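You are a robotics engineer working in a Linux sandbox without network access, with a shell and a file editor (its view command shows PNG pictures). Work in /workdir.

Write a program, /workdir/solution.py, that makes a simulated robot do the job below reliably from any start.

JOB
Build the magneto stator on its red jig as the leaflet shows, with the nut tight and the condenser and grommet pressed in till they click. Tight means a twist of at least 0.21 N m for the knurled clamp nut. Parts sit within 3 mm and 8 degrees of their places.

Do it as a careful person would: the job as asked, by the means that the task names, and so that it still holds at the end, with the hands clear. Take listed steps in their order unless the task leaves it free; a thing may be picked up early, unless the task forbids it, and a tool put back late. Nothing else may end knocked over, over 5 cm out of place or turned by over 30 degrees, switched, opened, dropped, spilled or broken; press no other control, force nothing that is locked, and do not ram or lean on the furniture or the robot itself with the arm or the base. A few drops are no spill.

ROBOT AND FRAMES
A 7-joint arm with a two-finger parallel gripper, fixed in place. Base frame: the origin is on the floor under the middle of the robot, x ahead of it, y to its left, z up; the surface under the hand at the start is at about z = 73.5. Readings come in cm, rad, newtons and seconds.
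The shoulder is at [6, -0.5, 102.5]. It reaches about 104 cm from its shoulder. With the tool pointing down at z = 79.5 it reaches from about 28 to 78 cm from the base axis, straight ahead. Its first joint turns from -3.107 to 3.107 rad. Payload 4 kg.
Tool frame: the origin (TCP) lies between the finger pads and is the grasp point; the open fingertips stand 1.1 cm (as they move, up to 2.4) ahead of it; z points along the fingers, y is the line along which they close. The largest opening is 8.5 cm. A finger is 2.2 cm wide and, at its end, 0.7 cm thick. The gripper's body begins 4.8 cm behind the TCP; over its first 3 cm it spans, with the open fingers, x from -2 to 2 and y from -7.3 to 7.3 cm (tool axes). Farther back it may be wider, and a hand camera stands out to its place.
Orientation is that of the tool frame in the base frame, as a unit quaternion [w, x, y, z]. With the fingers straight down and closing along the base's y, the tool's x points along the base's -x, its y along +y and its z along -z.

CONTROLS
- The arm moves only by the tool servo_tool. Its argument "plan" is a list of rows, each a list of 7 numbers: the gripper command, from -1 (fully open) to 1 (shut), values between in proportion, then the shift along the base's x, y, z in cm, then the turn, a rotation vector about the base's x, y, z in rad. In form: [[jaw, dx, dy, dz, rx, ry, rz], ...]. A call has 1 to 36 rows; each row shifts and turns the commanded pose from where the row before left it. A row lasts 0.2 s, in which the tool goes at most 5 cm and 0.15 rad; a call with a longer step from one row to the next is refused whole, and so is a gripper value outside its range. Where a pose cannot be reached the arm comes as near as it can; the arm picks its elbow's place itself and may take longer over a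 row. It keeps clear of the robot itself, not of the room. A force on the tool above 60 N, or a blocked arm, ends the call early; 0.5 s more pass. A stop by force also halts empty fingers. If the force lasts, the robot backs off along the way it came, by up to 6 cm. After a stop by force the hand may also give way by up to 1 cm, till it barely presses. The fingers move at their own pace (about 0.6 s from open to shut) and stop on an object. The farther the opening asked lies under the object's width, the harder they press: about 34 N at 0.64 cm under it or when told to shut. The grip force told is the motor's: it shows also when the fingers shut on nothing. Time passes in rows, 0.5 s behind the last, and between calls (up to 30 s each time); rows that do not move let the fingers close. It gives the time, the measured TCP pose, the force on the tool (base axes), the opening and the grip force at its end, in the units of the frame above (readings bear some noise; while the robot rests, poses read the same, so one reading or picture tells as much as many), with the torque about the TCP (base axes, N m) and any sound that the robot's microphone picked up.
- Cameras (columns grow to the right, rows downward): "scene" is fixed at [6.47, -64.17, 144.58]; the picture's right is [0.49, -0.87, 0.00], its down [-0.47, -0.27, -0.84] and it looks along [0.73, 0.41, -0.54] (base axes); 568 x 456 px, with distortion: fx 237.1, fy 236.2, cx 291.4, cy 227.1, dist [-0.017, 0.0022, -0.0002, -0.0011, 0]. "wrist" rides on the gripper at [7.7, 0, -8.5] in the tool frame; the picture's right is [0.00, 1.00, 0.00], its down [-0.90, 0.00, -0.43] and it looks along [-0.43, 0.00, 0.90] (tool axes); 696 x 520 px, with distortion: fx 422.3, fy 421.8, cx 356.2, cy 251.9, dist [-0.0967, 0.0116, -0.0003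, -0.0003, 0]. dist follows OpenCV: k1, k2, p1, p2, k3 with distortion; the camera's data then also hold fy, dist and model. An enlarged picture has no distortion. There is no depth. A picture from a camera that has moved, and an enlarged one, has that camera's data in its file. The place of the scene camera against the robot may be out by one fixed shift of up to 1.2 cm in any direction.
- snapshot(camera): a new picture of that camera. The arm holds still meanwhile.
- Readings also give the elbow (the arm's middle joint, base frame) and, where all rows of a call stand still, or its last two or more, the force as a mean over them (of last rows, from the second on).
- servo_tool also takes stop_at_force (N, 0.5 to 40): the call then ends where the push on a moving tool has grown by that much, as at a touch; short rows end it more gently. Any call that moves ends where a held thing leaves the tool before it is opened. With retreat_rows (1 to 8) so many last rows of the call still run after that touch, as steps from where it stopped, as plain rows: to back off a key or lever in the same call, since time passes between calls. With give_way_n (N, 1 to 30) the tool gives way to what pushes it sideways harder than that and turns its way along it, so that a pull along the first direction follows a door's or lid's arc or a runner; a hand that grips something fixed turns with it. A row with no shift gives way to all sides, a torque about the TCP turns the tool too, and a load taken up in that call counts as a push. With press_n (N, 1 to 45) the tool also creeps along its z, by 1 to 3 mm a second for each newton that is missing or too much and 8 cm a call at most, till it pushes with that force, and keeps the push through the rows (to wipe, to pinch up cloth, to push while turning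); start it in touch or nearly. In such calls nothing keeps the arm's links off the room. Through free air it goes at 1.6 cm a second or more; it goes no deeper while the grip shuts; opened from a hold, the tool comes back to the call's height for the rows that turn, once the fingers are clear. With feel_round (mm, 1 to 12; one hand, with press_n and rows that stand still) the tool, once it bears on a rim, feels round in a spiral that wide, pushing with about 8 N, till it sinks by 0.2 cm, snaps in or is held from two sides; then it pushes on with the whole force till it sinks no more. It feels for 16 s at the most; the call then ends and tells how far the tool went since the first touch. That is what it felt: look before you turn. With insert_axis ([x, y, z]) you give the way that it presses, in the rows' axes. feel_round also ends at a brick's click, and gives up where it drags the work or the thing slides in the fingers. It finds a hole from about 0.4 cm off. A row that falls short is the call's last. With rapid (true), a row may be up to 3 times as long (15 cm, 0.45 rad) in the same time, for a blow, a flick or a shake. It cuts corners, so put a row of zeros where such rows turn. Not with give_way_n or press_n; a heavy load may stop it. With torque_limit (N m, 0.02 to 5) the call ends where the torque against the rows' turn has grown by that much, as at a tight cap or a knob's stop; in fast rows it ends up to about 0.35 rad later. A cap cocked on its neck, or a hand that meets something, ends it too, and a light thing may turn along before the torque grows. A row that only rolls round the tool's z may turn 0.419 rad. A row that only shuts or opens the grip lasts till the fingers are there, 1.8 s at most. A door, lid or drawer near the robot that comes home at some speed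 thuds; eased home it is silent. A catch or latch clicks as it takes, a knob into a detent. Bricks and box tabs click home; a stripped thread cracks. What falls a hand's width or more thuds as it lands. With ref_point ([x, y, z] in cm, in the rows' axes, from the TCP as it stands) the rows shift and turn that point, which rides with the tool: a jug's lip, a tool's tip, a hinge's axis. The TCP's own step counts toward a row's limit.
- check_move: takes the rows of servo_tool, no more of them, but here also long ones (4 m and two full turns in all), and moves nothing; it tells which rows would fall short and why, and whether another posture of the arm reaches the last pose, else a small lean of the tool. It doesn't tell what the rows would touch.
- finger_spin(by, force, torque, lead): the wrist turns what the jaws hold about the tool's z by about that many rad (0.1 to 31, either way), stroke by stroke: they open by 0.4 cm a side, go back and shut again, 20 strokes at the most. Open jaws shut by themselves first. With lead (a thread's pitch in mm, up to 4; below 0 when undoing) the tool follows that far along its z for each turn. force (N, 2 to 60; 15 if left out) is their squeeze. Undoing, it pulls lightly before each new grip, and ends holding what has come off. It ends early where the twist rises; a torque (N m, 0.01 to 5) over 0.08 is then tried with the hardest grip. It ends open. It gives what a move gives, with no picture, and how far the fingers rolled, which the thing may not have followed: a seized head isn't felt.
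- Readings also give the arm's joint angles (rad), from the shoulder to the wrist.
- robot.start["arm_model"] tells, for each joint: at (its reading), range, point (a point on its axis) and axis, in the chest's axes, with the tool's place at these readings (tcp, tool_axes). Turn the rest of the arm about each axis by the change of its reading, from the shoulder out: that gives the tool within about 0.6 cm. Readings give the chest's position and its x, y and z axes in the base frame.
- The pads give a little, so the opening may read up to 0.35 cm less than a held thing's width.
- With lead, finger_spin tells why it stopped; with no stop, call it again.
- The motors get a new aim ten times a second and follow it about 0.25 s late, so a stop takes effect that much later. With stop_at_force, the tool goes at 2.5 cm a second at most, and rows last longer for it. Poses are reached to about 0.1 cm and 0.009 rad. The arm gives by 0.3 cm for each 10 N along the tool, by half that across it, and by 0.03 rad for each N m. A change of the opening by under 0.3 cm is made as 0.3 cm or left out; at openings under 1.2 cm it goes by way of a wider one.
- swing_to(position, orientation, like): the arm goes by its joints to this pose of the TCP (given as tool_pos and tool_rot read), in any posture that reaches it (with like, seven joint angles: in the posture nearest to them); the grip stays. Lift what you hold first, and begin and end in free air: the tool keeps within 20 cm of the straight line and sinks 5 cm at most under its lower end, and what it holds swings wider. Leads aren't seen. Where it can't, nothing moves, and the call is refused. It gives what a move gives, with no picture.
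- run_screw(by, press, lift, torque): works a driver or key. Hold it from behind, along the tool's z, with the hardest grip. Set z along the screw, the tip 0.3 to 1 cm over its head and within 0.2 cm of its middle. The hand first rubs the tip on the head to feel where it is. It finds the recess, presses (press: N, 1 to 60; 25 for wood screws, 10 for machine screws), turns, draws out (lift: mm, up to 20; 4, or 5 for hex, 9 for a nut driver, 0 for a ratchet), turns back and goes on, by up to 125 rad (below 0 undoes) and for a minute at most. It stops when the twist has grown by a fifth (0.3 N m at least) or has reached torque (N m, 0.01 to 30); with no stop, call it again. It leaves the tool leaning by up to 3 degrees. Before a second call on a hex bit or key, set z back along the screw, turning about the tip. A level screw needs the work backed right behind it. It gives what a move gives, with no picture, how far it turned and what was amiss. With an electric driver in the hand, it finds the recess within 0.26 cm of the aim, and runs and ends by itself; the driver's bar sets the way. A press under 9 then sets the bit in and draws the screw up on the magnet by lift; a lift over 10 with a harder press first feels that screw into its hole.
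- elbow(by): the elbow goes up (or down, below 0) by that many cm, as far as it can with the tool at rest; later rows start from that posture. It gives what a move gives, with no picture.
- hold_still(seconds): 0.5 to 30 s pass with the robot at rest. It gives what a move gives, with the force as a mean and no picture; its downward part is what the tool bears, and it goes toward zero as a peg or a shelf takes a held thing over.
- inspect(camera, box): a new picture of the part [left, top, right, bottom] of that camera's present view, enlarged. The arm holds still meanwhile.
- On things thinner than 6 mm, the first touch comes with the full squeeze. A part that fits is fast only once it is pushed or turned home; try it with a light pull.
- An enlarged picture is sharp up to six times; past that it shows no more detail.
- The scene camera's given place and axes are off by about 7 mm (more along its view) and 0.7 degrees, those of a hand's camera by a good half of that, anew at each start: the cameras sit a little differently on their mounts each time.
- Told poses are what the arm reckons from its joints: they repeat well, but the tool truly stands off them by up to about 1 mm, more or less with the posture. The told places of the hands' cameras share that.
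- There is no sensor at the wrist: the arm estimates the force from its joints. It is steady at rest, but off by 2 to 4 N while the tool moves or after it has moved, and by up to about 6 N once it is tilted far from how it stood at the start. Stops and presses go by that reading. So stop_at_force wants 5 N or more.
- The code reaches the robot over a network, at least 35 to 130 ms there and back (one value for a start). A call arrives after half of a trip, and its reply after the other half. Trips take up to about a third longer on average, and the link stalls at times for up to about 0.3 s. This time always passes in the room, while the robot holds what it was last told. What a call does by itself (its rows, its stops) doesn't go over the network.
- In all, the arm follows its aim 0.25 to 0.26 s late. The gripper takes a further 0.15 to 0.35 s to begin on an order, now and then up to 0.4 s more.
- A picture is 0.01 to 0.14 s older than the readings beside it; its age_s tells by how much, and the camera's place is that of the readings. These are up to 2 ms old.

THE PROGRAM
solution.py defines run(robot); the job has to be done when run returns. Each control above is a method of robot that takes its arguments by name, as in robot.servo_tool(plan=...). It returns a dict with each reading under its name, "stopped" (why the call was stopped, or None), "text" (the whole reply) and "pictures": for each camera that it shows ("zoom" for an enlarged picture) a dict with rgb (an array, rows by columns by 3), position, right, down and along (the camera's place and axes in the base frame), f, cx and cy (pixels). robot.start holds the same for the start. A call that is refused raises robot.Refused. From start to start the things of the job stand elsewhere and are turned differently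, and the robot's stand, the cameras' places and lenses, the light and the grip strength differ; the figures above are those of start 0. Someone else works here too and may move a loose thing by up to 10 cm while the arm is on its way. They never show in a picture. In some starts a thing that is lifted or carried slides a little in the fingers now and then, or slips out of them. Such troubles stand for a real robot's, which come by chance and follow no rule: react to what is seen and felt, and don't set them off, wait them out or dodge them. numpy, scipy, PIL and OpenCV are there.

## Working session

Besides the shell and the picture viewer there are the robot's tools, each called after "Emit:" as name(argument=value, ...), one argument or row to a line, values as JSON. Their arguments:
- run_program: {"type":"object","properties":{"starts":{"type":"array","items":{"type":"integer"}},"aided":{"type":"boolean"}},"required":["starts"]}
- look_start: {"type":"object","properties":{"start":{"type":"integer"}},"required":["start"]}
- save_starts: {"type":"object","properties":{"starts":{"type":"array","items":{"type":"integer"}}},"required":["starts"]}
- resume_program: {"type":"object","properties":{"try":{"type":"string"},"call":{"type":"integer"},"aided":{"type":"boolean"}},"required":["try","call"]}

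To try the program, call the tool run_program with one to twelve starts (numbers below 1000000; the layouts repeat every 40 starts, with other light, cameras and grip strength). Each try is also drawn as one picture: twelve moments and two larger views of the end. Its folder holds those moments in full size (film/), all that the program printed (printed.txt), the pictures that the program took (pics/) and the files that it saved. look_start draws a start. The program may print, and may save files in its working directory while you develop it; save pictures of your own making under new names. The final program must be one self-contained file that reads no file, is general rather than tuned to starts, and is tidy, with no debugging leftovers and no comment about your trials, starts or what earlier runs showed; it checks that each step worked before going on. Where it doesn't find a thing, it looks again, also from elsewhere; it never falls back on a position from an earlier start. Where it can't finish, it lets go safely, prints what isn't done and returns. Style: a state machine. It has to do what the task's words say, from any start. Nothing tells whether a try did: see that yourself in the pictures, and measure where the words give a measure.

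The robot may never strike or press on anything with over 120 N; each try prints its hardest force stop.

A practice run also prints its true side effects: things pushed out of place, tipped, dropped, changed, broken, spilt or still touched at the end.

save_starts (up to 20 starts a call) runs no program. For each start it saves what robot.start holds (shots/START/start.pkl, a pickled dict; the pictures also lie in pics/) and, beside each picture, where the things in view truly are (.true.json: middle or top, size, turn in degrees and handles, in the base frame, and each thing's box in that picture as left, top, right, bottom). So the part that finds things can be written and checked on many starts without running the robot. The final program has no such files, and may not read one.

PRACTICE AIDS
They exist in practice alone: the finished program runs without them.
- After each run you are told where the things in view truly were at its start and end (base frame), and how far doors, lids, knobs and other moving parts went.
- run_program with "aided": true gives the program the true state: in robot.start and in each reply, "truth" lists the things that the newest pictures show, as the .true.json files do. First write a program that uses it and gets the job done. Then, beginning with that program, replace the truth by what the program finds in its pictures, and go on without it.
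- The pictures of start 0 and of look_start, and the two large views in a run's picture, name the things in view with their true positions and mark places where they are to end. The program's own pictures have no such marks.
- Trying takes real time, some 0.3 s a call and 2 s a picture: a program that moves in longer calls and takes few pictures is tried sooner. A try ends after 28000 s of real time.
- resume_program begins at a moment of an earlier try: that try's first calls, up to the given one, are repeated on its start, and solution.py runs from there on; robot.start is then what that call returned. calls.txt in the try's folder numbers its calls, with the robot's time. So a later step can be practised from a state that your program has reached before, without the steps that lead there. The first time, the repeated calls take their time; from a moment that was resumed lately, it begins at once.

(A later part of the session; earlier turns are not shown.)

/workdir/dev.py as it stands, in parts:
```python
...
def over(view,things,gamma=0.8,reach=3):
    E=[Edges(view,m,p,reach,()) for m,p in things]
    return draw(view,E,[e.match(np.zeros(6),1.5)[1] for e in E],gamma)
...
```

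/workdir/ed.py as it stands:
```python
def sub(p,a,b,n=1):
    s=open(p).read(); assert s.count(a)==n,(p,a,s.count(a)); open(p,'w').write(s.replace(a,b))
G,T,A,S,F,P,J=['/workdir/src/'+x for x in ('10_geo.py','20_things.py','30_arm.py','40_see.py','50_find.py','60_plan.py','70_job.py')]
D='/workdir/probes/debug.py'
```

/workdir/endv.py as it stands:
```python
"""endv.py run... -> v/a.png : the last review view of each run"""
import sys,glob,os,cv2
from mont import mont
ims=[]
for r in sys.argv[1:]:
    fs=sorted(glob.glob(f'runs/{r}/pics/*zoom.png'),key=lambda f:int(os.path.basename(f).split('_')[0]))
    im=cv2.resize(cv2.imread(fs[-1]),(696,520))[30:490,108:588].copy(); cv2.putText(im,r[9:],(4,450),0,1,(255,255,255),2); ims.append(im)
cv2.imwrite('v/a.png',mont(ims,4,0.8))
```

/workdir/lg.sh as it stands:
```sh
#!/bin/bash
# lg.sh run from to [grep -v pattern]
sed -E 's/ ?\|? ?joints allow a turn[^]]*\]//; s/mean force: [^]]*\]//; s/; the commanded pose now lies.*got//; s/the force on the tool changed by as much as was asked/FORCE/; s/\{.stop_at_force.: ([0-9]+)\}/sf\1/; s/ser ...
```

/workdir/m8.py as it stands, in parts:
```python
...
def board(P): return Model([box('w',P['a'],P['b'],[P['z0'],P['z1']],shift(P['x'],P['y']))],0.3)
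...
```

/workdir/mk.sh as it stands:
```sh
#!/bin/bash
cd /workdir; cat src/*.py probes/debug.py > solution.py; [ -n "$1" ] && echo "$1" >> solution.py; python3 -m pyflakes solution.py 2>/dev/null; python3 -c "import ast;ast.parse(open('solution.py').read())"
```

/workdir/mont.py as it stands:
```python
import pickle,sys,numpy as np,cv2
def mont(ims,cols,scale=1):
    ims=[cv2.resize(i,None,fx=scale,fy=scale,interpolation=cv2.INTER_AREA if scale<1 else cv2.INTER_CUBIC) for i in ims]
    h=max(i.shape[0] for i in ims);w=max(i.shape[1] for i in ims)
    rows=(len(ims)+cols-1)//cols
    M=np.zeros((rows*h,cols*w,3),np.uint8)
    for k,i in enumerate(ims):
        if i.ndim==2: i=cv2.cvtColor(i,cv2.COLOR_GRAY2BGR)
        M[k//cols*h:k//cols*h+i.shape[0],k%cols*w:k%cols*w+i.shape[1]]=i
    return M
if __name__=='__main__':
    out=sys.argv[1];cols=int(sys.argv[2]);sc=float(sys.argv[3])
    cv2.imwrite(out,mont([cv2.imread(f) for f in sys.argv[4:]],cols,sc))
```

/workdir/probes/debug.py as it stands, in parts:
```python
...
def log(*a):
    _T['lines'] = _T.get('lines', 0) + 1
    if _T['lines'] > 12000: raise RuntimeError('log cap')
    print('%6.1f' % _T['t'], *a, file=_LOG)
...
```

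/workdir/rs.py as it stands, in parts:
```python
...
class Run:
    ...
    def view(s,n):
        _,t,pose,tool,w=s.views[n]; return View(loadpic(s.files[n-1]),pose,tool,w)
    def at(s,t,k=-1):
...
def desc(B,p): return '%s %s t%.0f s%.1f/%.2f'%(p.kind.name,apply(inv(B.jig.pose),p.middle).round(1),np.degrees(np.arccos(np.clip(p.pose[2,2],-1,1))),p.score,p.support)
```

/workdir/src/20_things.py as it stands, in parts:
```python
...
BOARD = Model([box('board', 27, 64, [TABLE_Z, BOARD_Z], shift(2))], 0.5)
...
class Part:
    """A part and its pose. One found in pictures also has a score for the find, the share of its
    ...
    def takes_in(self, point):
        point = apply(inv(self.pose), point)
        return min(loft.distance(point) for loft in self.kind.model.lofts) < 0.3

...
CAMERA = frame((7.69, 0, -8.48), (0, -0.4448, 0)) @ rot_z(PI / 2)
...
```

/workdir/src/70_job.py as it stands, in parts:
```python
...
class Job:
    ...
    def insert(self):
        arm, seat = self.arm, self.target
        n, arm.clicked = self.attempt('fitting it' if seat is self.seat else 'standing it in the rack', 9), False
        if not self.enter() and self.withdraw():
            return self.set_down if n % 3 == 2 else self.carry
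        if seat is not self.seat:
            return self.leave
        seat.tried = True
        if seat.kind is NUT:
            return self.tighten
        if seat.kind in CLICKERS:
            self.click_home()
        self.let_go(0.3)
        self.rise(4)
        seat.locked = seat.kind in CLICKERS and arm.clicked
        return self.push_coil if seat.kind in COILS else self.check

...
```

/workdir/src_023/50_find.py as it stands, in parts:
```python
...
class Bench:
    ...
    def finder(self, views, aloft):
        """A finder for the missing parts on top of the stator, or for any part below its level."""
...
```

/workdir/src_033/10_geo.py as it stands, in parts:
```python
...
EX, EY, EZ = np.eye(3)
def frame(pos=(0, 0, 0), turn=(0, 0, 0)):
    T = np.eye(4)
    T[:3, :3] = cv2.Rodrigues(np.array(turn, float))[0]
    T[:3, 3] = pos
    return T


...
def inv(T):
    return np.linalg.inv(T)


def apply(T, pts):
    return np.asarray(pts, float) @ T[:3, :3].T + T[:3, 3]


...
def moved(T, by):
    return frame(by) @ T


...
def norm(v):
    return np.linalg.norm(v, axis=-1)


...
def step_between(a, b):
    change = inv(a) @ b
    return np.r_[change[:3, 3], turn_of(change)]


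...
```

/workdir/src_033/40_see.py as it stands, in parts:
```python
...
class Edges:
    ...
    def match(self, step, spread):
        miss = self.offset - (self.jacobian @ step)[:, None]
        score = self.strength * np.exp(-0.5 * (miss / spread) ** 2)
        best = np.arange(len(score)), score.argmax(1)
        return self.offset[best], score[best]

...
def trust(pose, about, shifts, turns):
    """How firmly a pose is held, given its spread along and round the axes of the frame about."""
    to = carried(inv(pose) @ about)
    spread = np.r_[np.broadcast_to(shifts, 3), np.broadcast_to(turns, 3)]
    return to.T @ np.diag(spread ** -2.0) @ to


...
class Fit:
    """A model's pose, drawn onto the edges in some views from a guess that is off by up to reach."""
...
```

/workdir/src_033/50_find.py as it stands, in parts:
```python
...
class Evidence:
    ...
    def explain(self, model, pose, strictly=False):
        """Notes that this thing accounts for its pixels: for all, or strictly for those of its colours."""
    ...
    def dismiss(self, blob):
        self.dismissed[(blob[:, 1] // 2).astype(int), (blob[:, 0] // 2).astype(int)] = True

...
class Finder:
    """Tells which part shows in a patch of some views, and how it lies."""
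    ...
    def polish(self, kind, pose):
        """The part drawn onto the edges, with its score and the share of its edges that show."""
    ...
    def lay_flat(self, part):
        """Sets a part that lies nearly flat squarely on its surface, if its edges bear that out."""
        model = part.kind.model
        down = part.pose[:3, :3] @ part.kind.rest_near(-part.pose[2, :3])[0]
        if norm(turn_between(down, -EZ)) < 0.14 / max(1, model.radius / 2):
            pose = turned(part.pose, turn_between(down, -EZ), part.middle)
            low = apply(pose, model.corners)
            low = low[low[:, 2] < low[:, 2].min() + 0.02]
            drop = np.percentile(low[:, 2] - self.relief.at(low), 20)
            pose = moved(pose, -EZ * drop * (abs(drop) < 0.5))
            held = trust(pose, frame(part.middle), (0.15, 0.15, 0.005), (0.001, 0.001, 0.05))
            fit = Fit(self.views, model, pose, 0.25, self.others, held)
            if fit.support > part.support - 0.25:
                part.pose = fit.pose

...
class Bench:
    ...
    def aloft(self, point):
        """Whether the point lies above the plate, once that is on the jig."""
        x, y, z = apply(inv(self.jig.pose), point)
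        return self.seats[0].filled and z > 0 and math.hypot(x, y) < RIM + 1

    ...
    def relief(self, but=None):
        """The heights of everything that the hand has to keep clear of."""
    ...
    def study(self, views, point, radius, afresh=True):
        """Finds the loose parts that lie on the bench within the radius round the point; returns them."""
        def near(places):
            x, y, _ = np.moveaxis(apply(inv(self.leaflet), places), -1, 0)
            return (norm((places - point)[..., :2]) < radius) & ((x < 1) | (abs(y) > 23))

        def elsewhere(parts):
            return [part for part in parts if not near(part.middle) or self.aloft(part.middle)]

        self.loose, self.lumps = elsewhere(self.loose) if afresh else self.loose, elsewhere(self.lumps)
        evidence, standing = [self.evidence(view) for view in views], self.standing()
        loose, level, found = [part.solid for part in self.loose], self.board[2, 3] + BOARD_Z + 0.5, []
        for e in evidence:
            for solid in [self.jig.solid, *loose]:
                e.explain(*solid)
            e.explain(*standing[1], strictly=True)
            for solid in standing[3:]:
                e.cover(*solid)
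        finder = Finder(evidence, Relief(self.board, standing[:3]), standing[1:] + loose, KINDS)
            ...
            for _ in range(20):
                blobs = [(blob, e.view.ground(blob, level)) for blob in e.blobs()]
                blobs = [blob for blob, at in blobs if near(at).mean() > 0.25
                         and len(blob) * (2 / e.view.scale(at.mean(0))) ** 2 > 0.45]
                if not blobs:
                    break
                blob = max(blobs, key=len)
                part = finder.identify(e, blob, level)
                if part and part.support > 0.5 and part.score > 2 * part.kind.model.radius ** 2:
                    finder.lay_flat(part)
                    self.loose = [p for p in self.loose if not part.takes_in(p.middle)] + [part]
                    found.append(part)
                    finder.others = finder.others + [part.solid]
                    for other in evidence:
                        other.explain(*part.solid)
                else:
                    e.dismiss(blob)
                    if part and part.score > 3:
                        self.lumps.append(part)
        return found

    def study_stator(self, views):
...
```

```bash
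cd /workdir; sort -n /tmp/mem.txt | tail -1; ./ev.sh 034_start{91,92,93,94,95,96,97,98,99,60}; for s in 91 92 93 94 95 96 97 98 99 60; do echo -n "$s: $(grep 'heard' runs/034_start$s/log.txt | sed -E 's/.*heard: ([a-z ,]+).*/\1/' | tr '\n' ';') $(grep torque_limit runs/034_start$s/log.txt | sed -E 's/.*stopped in (row [0-9]+: .{10}).*/\1/' | tail -1) | "; done; python3 endv.py 034_start{91,92,93,94,95,96,97,98,99,60}; python3 -c "
import cv2; im=cv2.imread('/workdir/v/a.png'); cv2.imwrite('/workdir/v/a.png',cv2.resize(im,None,fx=.7,fy=.7,interpolation=cv2.INTER_AREA))"
```

```text
1708
034_start91 | 1085 conden clpyDvlpyai<snap>k
034_start92 | 505 green  clplcSclpyaiuk | 1025 termin clpyDvlpyDvlpyaik | 1128 pickup clpyDvlpyDvlpyaik | 1275 conden clpyDvlpyai<snap>k
034_start93 | 536 blue c clpyaiyaiyaiDvlpyaiuk | 1372 termin clpyDvlpyaik | 1510 conden clpyai~<snap>k
034_start94 | 594 copper clpy[REC left the fingers]cSclpyDvlpyaiuk | 817 peg clpyDvlplpyaivlpyai~k | 1116 peg clpyD<thud>[REC left the fingers]cSclp[REC fingers met something]clp[REC fingers met something]clp[REC left the fingers]cSclpMNclpMlpyDvclpyDvlpyaivlpyaik | 1396 termin clp[REC left the fingers]cSclpyDvlpyDvlpyaik
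034_start95 | 55 back p clp[REC left the fingers]cSclpyaik | 480 blue c clpyDvlpyaiuk | 605 copper clpyDvlpyaiuk | 848 peg clpyDvlpyaivlpyaik | 1111 peg clpyai~k | 1229 gromme clpyDvlpyDvlpyai<snap>k | 1341 conden clpyDvlpyDvlpyai~<snap><pop>kP<snap>k
034_start96 | 554 copper clpyDvlpyaiuk | 639 copper clp[REC fingers met something]clpyaiuk | 718 copper clpy<thud>[REC left the fingers]cSclpyaiuk | 852 peg clpyai~k | 1068 peg cSVclpyDvlpyaivlpyaik | 1219 termin clpyDvlpyDvlpy[REC left the fingers]cSclpyaik | 1408 conden clpyDvlpyDvlpyai<snap>k
034_start97 | 488 green  clpyDvlpyaiuk | 787 peg clpyai~vlpyaik | 1100 pickup clcSclpyaik | 1144 gromme clpyai~<snap>k | 1205 conden clpyDvlpyDvlpyai<snap>k
034_start98 | 539 copper clpyDvlpyDvlpyaiuk | 1147 conden clpyDvlpyai~<snap>k
034_start99 | 558 copper clpyDvlpyaiuk | 1049 pickup clpyDvlpyaik
034_start60 | 560 copper clpyDvlpyaiuk | 635 copper clpyDvlpyaiuk | 1010 peg clpyai~k | 1168 conden clpyDvlpyDvlpyai<snap>k
91: snap;snap; row 3: the torque | 92: snap;snap; row 4: the torque | 93: snap;snap; row 4: the torque | 94: thud ;snap;snap; row 6: the torque | 95: snap;snap;pop;snap; row 3: the torque | 96: thud ;snap;snap; row 15: the torque | 97: snap;snap; row 3: the torque | 98: snap;snap; row 7: the torque | 99: snap;snap; row 3: the torque | 60: snap;snap; row 3: the torque | 
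```

View /workdir/v/a.png

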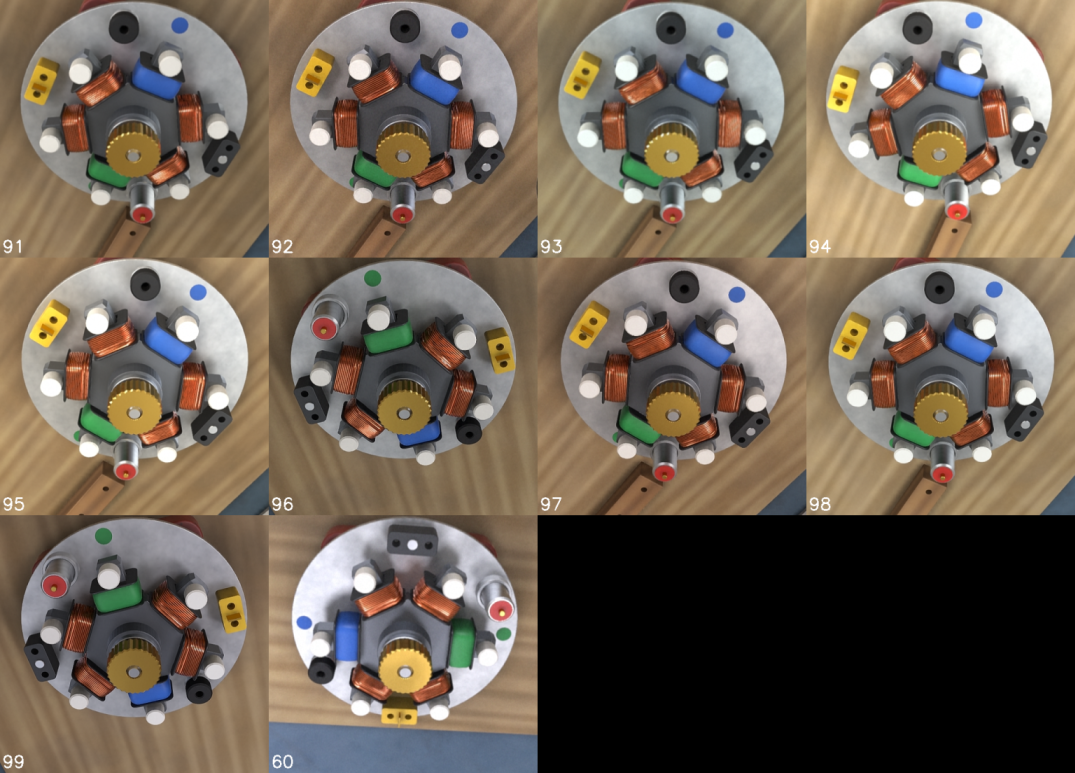

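```bash
cd /workdir && ./lg.sh 034_start93 540 640 | cut -c1-130 | sed 's/ e1[0-9][0-9] q7.\{4,5\}//; s/| stopped in row [0-9]*://' | head -48; ./lg.sh 034_start93 735 830 | cut -c1-130 | sed 's/ e1[0-9][0-9] q7.\{4,5\}//; s/| stopped in row [0-9]*://' | grep -A16 "ALIGN" | tail -19
```

```text
 540.0 #179 11 [ -5.13 -26.75 9.66] F [0. 0. 0.] w 8.53
 542.1 #181 7 [ -6.86 -35.41 10.38] F [ 2. 0. -1.] w 8.53
 542.1 study blue coil [-11.4 -31.7 -2.5] t0 s31/0.92
 542.1 PICK blue coil p50 
 542.1 plan w2.80 tilt0 camlo u-0.00 d0.40 play0.55
 549.4 #183 16 [-11.46 -31.71 2.7 ] F [1. 1. 2.] w 3.92
 549.4 fit43 pick sup 0.80 seen 22 shift [ 0.03 -0.12 -0.01] turn [-0. 0.1 -0.8]
 550.4 #185 1 [-11.37 -31.86 1.68] F [2. 1. 3.] w 3.92
 552.8 #186 9 sf7 [-11.4 -31.88 -0.45] F [0. 1. 2.] w 3.92
 553.9 #187 1 [-11.4 -31.87 -0.44] F [2. 0. 2.] w 2.81
 555.3 #188 4 [-11.29 -31.89 2.6 ] F [-0. 2. -2.] w 2.81
 555.3 CARRY blue coil p51 
 559.0 #189 15 [0.04 6.55 6.52] F [ 1. 2. -1.] w 2.81
 559.0 ALIGN blue coil p51 
 559.0 fit44 refit_grip sup 0.89 seen 21 shift [-0.09 -0. 0.04] turn [1. 1.7 0.5]
 559.0 fit45 refit_grip sup 0.97 seen 20 shift [ 0.16 0. -0.38] turn [0.3 0.2 0.4]
 559.0 fit46 refit sup 0.65 seen 15 shift [ 0. 0.02 -0. ] turn [-0. 0. 0.1]
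 559.0 fit47 refit sup 0.65 seen 15 shift [ 0.01 0.02 -0. ] turn [-0. 0. 0.2]
 560.2 #191 1 [-0. 6.68 6.55] F [ 2. 1. -1.] w 2.81
 562.5 #192 8 sf7 [-0.03 6.75 3.86] F [2. 2. 0.] w 2.81
 562.5 fit48 refit_grip sup 0.88 seen 21 shift [-0.03 -0.01 0.04] turn [ 0.4 -0.1 0.4]
 562.5 fit49 refit_grip sup 0.96 seen 20 shift [ 0.23 0. -0.39] turn [-0.4 -1.6 -0. ]
 562.5 fit50 refit sup 0.71 seen 19 shift [-0.02 0.01 -0. ] turn [ 0. 0. -0.2]
 562.5 fit51 refit sup 0.71 seen 19 shift [-0.02 0.01 -0. ] turn [ 0. 0. -0.2]
 563.8 #194 1 sf7 [-0.03 6.72 3.86] F [2. 4. 0.] w 2.81
 563.8 INSERT blue coil p53 
 567.2 #195 20 sf7 [-0.04 6.07 3.84] F [3. 4. 0.] w 2.81 FORCE
 571.2 #196 17 [-0.07 6.09 3.83] F [ 1. 4. -0.] w 2.81
 573.3 #197 13 sf7 [-0.07 6.07 3.8 ] F [2. 4. 1.] w 2.81 FORCE
 577.4 #198 17 [-0.02 6.08 3.81] F [1. 3. 0.] w 2.81
 579.6 #199 13 sf7 [-0.01 6.07 3.82] F [1. 2. 0.] w 2.81 FORCE
 580.8 #200 3 [-0.02 6.56 3.67] F [ 0. 2. -1.] w 2.81
 583.9 #201 19 sf7 [-0.01 6.09 3.73] F [ 1. 2. -0.] w 2.81 FORCE
 587.9 #202 17 [-0.01 5.98 3.57] F [ 2. 2. -1.] w 2.81
 590.5 #203 13 sf7 [-0.08 5.87 3.52] F [ 1. 3. -1.] w 2.81 FORCE
 594.5 #204 17 [-0. 5.84 3.52] F [ 2. 4. -4.] w 2.81
 596.7 #205 11 sf7 [-0. 5.83 3.53] F [ 1. 3. -2.] w 2.81 FORCE
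 597.9 #206 3 [-0.25 6.55 4.08] F [ 2. -0. -1.] w 2.81
 601.0 #207 19 sf7 [-0.3 6.06 4.03] F [1. 0. 0.] w 2.81 FORCE
 605.0 #208 17 [-0.28 6.08 3.98] F [ 3. 5. -3.] w 2.81
 607.4 #209 13 sf7 [-0.31 6.04 3.96] F [ 1. 3. -1.] w 2.81 FORCE
 611.4 #210 17 [-0.28 6.05 3.93] F [2. 3. 1.] w 2.81
 613.7 #211 13 sf7 [-0.3 6.04 3.98] F [4. 1. 0.] w 2.81 FORCE
 614.8 #212 3 [0.28 6.53 3.93] F [ 0. -1. 1.] w 2.81
 617.5 #213 19 sf7 [0.27 6.06 3.94] F [ 3. 3. -0.] w 2.81 FORCE
 621.5 #214 17 [0.21 6.06 3.77] F [ 2. 4. -0.] w 2.81
 623.9 #215 13 sf7 [0.17 6.03 3.87] F [0. 2. 1.] w 2.81 FORCE
 627.9 #216 17 [0.31 6.04 3.87] F [ 0. 6. -0.] w 2.81
 742.7 ALIGN blue coil p56 
 742.7 fit64 refit_grip sup 0.87 seen 21 shift [-0.03 -0. 0.04] turn [-0.1 0.2 -0. ]
 742.7 fit65 refit_grip sup 0.97 seen 21 shift [ 0.24 0.02 -0.39] turn [-0.8 -1.2 -0.4]
 742.7 fit66 refit sup 0.72 seen 15 shift [-0.01 -0.04 0. ] turn [-0. -0. 0.4]
 742.7 fit67 refit sup 0.73 seen 15 shift [-0.01 -0.04 0. ] turn [-0. -0. 0.4]
 743.9 #267 1 [-0.16 6.51 6.49] F [1. 1. 1.] w 2.81
 746.0 #268 8 sf7 [-0.1 6.54 3.85] F [ 2. -0. 2.] w 2.81
 746.0 fit68 refit_grip sup 0.89 seen 21 shift [-0.03 0. 0.03] turn [-0.2 -0.1 -0.1]
 746.0 fit69 refit_grip sup 0.95 seen 21 shift [ 0.24 0.02 -0.4 ] turn [-0.6 -1.4 -0.3]
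 746.0 fit70 refit sup 0.76 seen 20 shift [ 0.02 -0.01 0. ] turn [ 0. 0. -0.4]
 746.0 fit71 refit sup 0.75 seen 20 shift [ 0.02 -0.02 0. ] turn [ 0. 0. -0.4]
 747.1 #270 1 sf7 [-0.03 6.46 3.92] F [0. 1. 1.] w 2.81
 747.1 INSERT blue coil p58 
 750.3 #271 20 sf7 [-0.13 5.9 3.89] F [1. 1. 1.] w 2.81 FORCE
 754.3 #272 17 [-0.07 5.92 3.83] F [-1. 3. -2.] w 2.81
 756.6 #273 13 sf7 [-0.1 5.9 3.85] F [-0. 3. 1.] w 2.81 FORCE
 760.6 #274 17 [-0.05 5.94 3.87] F [1. 3. 0.] w 2.81
```

```bash
cd /workdir && cat > q26.py <<'EOF'
from rs import *
R=Run('034_start93'); B,arm,S=R.at(542.1)
print(desc(B,S['part']), apply(inv(B.board),S['part'].middle), B.board[:3,3], step_between(CAMERA,S['mount']))
vs=[R.view(49),R.view(50)]
p=S['part']; ims=[]
for dz in (0,0.4):
    T=moved(p.pose,EZ*dz); f=Fit(vs,p.kind.model,T,0.3,(),trust(T,frame(p.middle),(0.3,0.3,0.005),(0.001,0.001,0.05))); print(dz,f.support,apply(inv(B.board),Part(p.kind,f.pose).middle))
    ims+=[over(v,[(p.kind.model,f.pose),(BOARD,B.board)]) for v in vs]
f=Fit(vs,p.kind.model,p.pose,0.5); print('free',f.support,desc(B,Part(p.kind,f.pose)))
cv2.imwrite('v/a.png',mont(ims,4,0.5))
EOF
python3 q26.py
```

```text
blue coil [-11.3 -31.8  -2.4] t0 sinf/1.00 [-11.416 -31.737  -2.522] [58.009 12.069 77.546] [-0.18   0.085  0.266  0.003 -0.004  0.009]
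0 0.7859490534064781 [-11.42  -31.734  -2.519]
0.4 0.9310233756515546 [-11.212 -31.671  -2.116]
free 0.938245727036235 blue coil [-11.1 -31.7  -2. ] t1 sinf/1.00
```

View /workdir/v/a.png

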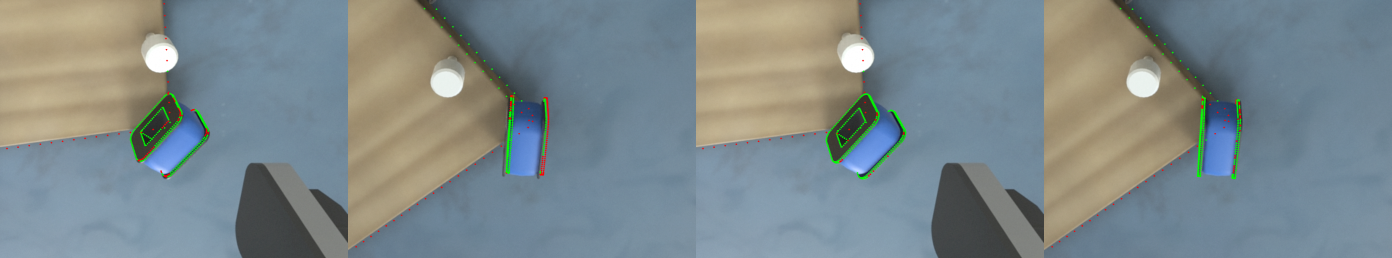

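```bash
cd /workdir && cat > e1.py <<'EOF'
from ed import *
sub(F,"drop = np.percentile(low[:, 2] - self.relief.at(low), 20)","drop = min(low[:, 2] - self.relief.at(low), key=abs)")
sub(J,"return self.set_down if n % 3 == 2 else self.carry","return self.set_down if n % 3 == 2 or seat.kind in COILS else self.carry")
EOF
python3 e1.py; ./lg.sh 034_start94 1116 1330 | grep -v "fit[0-9]* re\|CHOOSE\|LOCATE\|w 8\.[45]" | cut -c1-130 | sed 's/ e1[0-9][0-9] q7.\{4,5\}//; s/| stopped in row [0-9]*://' | head -70
```

```text
1122.4 study peg [ 22.6 -30.8 -3.1] t180 s12/0.92
1122.4 PICK peg p152 
1122.4 plan w1.20 tilt55 camhi u-0.85 d0.20 play0.55
1132.0 #545 32 [ 21.67 -29.5 1.48] F [-2. -1. 1.] w 2.37
1132.0 fit180 pick sup 0.88 seen 9 shift [ 0.05 -0.16 0.01] turn [ 0.2 0.1 -0.4]
1132.9 #547 1 [ 21.87 -29.58 0.55] F [-3. -1. 1.] w 2.37
1135.2 #548 9 sf7 [ 21.79 -29.63 -1.56] F [-2. -1. 3.] w 2.37 e99 q7 -0.7
1136.4 #549 1 [ 21.82 -29.59 -1.55] F [-2. -1. 4.] w 1.15 e99 q7 -0.7 
1137.8 #550 4 [ 21.83 -29.59 1.41] F [-2. -1. -0.] w 1.15
1137.8 CARRY peg p153 
1137.8 SET_DOWN peg p153 
1144.2 #551 33 [ 10.81 -11.53 11.7 ] F [-2. -1. 0.] w 0.0| heard: thud  the held thing left the t
1144.2 RECOVER peg the part has left the fingers p153 
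1145.4 #552 3 [ 10.78 -11.53 15.71] F [-2. -1. 0.] w 0.0
1145.4 SEARCH peg p153 
1151.3 study terminal block [ 16.4 -13.4 -2.5] t30 s23/0.97; pickup [ 9.7 -18. -2.4] t0 s23/1.00; condenser [ 11.6 -23. -1.6] t0 s
1160.9 study peg [ 9.3 -24. -2.5] t90 s10/0.81
1160.9 PICK peg p156 
1160.9 plan w1.20 tilt55 camhi u-0.60 d0.10 play0.55
1170.3 #559 19 [ 9.75 -21.83 2.53] F [-3. -0. 2.] w 2.3 e99 q7 -1.5
1170.3 fit181 pick sup 0.81 seen 9 shift [-0.03 -0.18 0. ] turn [-0.3 0. 0.1]
1171.1 #561 1 [ 9.64 -22.01 1.98] F [-4. -1. 6.] w 2.3 e99 q7 -1.5
1172.5 #562 10 sf7 [ 9.68 -22.02 1.99] F [-3. 0. 3.] w 2.3 e99 q7 -1.5  FORCE
1172.5 RECOVER peg the fingers met something p157 
1173.7 #563 3 [ 9.67 -21.97 5.9 ] F [-3. 0. 1.] w 2.3
1179.8 study peg [ 9.3 -24.1 -2.5] t90 s10/0.83
1179.8 PICK peg p159 
1179.8 plan w1.20 tilt35 camlo u0.30 d0.00 play0.55
1192.6 #568 36 [ 9.47 -22.15 9.98] F [-2. -1. 1.] w 2.3
1194.1 #569 4 [ 9.53 -22.22 2.86] F [-1. -0. 1.] w 2.3
1194.1 fit182 pick sup 0.84 seen 9 shift [-0.05 -0.27 0. ] turn [ 0.1 -0. 0.1]
1195.0 #571 1 [ 9.64 -22.52 2.29] F [-2. 0. 6.] w 2.3
1196.5 #572 10 sf7 [ 9.68 -22.48 2.33] F [-2. -2. 3.] w 2.3 FORCE
1196.5 RECOVER peg the fingers met something p160 
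1197.7 #573 3 [ 9.49 -22.55 6.26] F [-2. -2. 0.] w 2.3
1204.6 study peg [ 9.3 -24. -2.5] t90 s11/0.90; condenser [ 11.6 -23. -1.6] t0 s13/0.89
1204.6 PICK peg p162 
1204.6 clutch ('w2.27 tilt17', array([-0. , -0.46, -0.89]))
1215.8 #578 8 [ 8.33 -24.3 3.1 ] F [-1. -2. 1.] w 2.62
1215.8 fit183 pick sup 0.82 seen 9 shift [-0.02 -0.05 -0. ] turn [-0.3 0.1 0.3]
1216.7 #580 1 [ 8.32 -24.36 2.11] F [ 0. -3. 1.] w 2.62
1219.0 #581 9 sf7 [ 8.32 -24.28 -0.02] F [-0. -2. 2.] w 2.62
1220.4 #582 1 [ 8.38 -24.38 0.29] F [-1. -2. 5.] w 0.0
1220.4 RECOVER peg the part has left the fingers p163 
1221.3 #583 3 [ 8.36 -24.26 3.5 ] F [-0. -2. -0.] w 0.0 the held thing left the tool; the commande
1221.3 SEARCH peg p163 
1226.0 study terminal block [ 16.6 -13.2 -2.8] t31 s22/1.00; pickup [ 9.6 -17.8 -2.4] t0 s24/1.00; condenser [ 11.5 -22.9 -1.6] t0
1236.6 study peg [ 9.6 -24.1 -2.5] t90 s9/0.88
1236.6 PICK peg p166 
1236.6 MAKE_ROOM peg p166 
1236.6 NUDGE peg p166 
1250.5 study condenser [ 11.6 -23.1 -1.6] t0 s13/0.92; peg [ 9.6 -24.1 -2.5] t90 s9/0.78
1250.5 PICK peg p168 
1250.5 clutch None
1250.5 MAKE_ROOM peg p168 
1271.4 study condenser [ 11.6 -23. -1.6] t0 s17/0.95; peg [ 9.6 -24. -2.5] t90 s10/0.91
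1271.4 PICK peg p170 
1271.4 plan w1.60 tilt15 camhi u-0.60 d0.90 play0.55
1280.5 #598 15 [ 11.69 -22.97 3.5 ] F [-1. -2. 1.] w 2.69
1280.5 fit184 pick sup 0.95 seen 21 shift [-0.03 -0.03 0. ] turn [ 0.2 -0.2 0.7]
1281.4 #600 1 [ 11.68 -22.89 2.47] F [-0. -2. 2.] w 2.69
1283.7 #601 9 sf7 [ 11.67 -22.96 0.23] F [-2. -2. 2.] w 2.69
1284.9 #602 1 [ 11.68 -22.97 0.28] F [-2. -2. 2.] w 1.6
1286.2 #603 4 [ 11.67 -22.95 3.34] F [-0. -2. -1.] w 1.6
1286.2 CARRY peg p171 
1286.2 SET_DOWN peg p171 
1290.5 #604 17 [-5.99 16.13 2.2 ] F [ 1. -3. 2.] w 1.6
1291.4 #606 1 [-6.01 16.24 0.86] F [ 0. -3. 0.] w 1.6
1294.7 #607 15 sf5 [-5.97 16.24 0.24] F [-0. -3. 1.] w 1.6 FORCE
1294.7 LEAVE peg p172 
```

```bash
cd /workdir && cat > e1.py <<'EOF'
from ed import *
sub(F,'''        self.loose, self.lumps = elsewhere(self.loose) if afresh else self.loose, elsewhere(self.lumps)
''','''        def accept(part):
            if not (part and part.support > 0.5 and part.score > 2 * part.kind.model.radius ** 2):
                return False
            finder.lay_flat(part)
            self.loose = [other for other in self.loose if not part.takes_in(other.middle)] + [part]
            found.append(part)
            finder.others = finder.others + [part.solid]
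            for each in evidence:
                each.explain(*part.solid)
            return True

        earlier = self.loose
        self.loose, self.lumps = elsewhere(earlier) if afresh else earlier, elsewhere(self.lumps)
''')
sub(F,'''                if part and part.support > 0.5 and part.score > 2 * part.kind.model.radius ** 2:
                    finder.lay_flat(part)
                    self.loose = [p for p in self.loose if not part.takes_in(p.middle)] + [part]
                    found.append(part)
                    finder.others = finder.others + [part.solid]
                    for other in evidence:
                        other.explain(*part.solid)
                else:
                    e.dismiss(blob)
                    if part and part.score > 3:
                        self.lumps.append(part)
        return found
''','''                if not accept(part):
                    e.dismiss(blob)
                    if part and part.score > 3:
                        self.lumps.append(part)
        for part in earlier:
            if not any(other is part or other.takes_in(part.middle) for other in self.loose):
                accept(finder.polish(part.kind, part.pose))
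        return found
''')
EOF
python3 e1.py; cat > q26.py <<'EOF'
from rs import *
R=Run('034_start94'); B,arm,S=R.at(1151.3); p=S['part']
print([desc(B,q) for q in B.loose if norm(q.middle-p.middle)<7])
print([desc(B,q) for q in B.study([R.view(155),R.view(156)],p.middle,p.kind.model.radius+2)])
R=Run('034_start93'); B,arm,S=R.at(537); p=S['part']
print([desc(B,q) for q in B.study([R.view(49),R.view(50)],p.middle,p.kind.model.radius+2)])
# every locate of two runs: how often is something restored, and is it right?
import re
for r in ('034_start94','034_start96','034_start92'):
    R=Run(r); out=[]
    for l in open(f'runs/{r}/log.txt'):
        m=re.match(r'\s*([\d.]+) LOCATE .* p(\d+)',l)
        if m:
            t,n=float(m[1]),int(m[2]); B,arm,S=R.at(t); p=S['part']
            if B.aloft(p.middle): continue
            calls=[]; pol=Finder.polish
            def spy(s,k,T):
                q=pol(s,k,T)
                if sys._getframe(1).f_code.co_name=='study': calls.append(q)
                return q
            Finder.polish=spy; f=B.study([R.view(n+1),R.view(n+2)],p.middle,p.kind.model.radius+2); Finder.polish=pol
            out+=['%.0f %s %s'%(t,desc(B,q),'KEPT' if q in f else '-') for q in calls]
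    print(r,*out,sep='\n  ')
EOF
timeout 570 python3 q26.py
```

```text
['pickup [  9.7 -17.9  -2.4] t0 sinf/1.00', 'condenser [ 11.6 -23.   -1.6] t0 sinf/1.00', 'peg [  9.3 -24.   -2.5] t90 sinf/1.00']
['peg [  9.3 -24.   -2.5] t90 s9.7/0.81', 'condenser [ 11.6 -23.   -1.6] t0 s15.8/0.94']
['blue coil [-11.1 -31.7  -2. ] t0 s30.5/0.92']
034_start94
  113 grommet [-12.2  11.5  -2.3] t94 s-5.5/0.35 -
  1116 peg [ 21.5 -30.7  -3. ] t2 s-7.5/0.13 -
  1151 condenser [ 11.6 -23.   -1.6] t0 s15.8/0.94 KEPT
  1226 condenser [ 11.6 -23.   -1.6] t0 s12.9/0.92 KEPT
034_start96
  123 grommet [-11.9  11.7  -2.3] t92 s-9.0/0.21 -
  639 peg [-10.6   2.4  -2.1] t0 s11.2/0.95 KEPT
034_start92
  122 grommet [-13.7  14.2  -3.5] t6 s-8.9/0.28 -
  514 green coil [  9.  -16.1  -2.1] t3 s-16.1/0.07 -
```

```bash
cd /workdir && ./mk.sh; rm -rf src_035; cp -r src src_035
```

```text
(no output)
```

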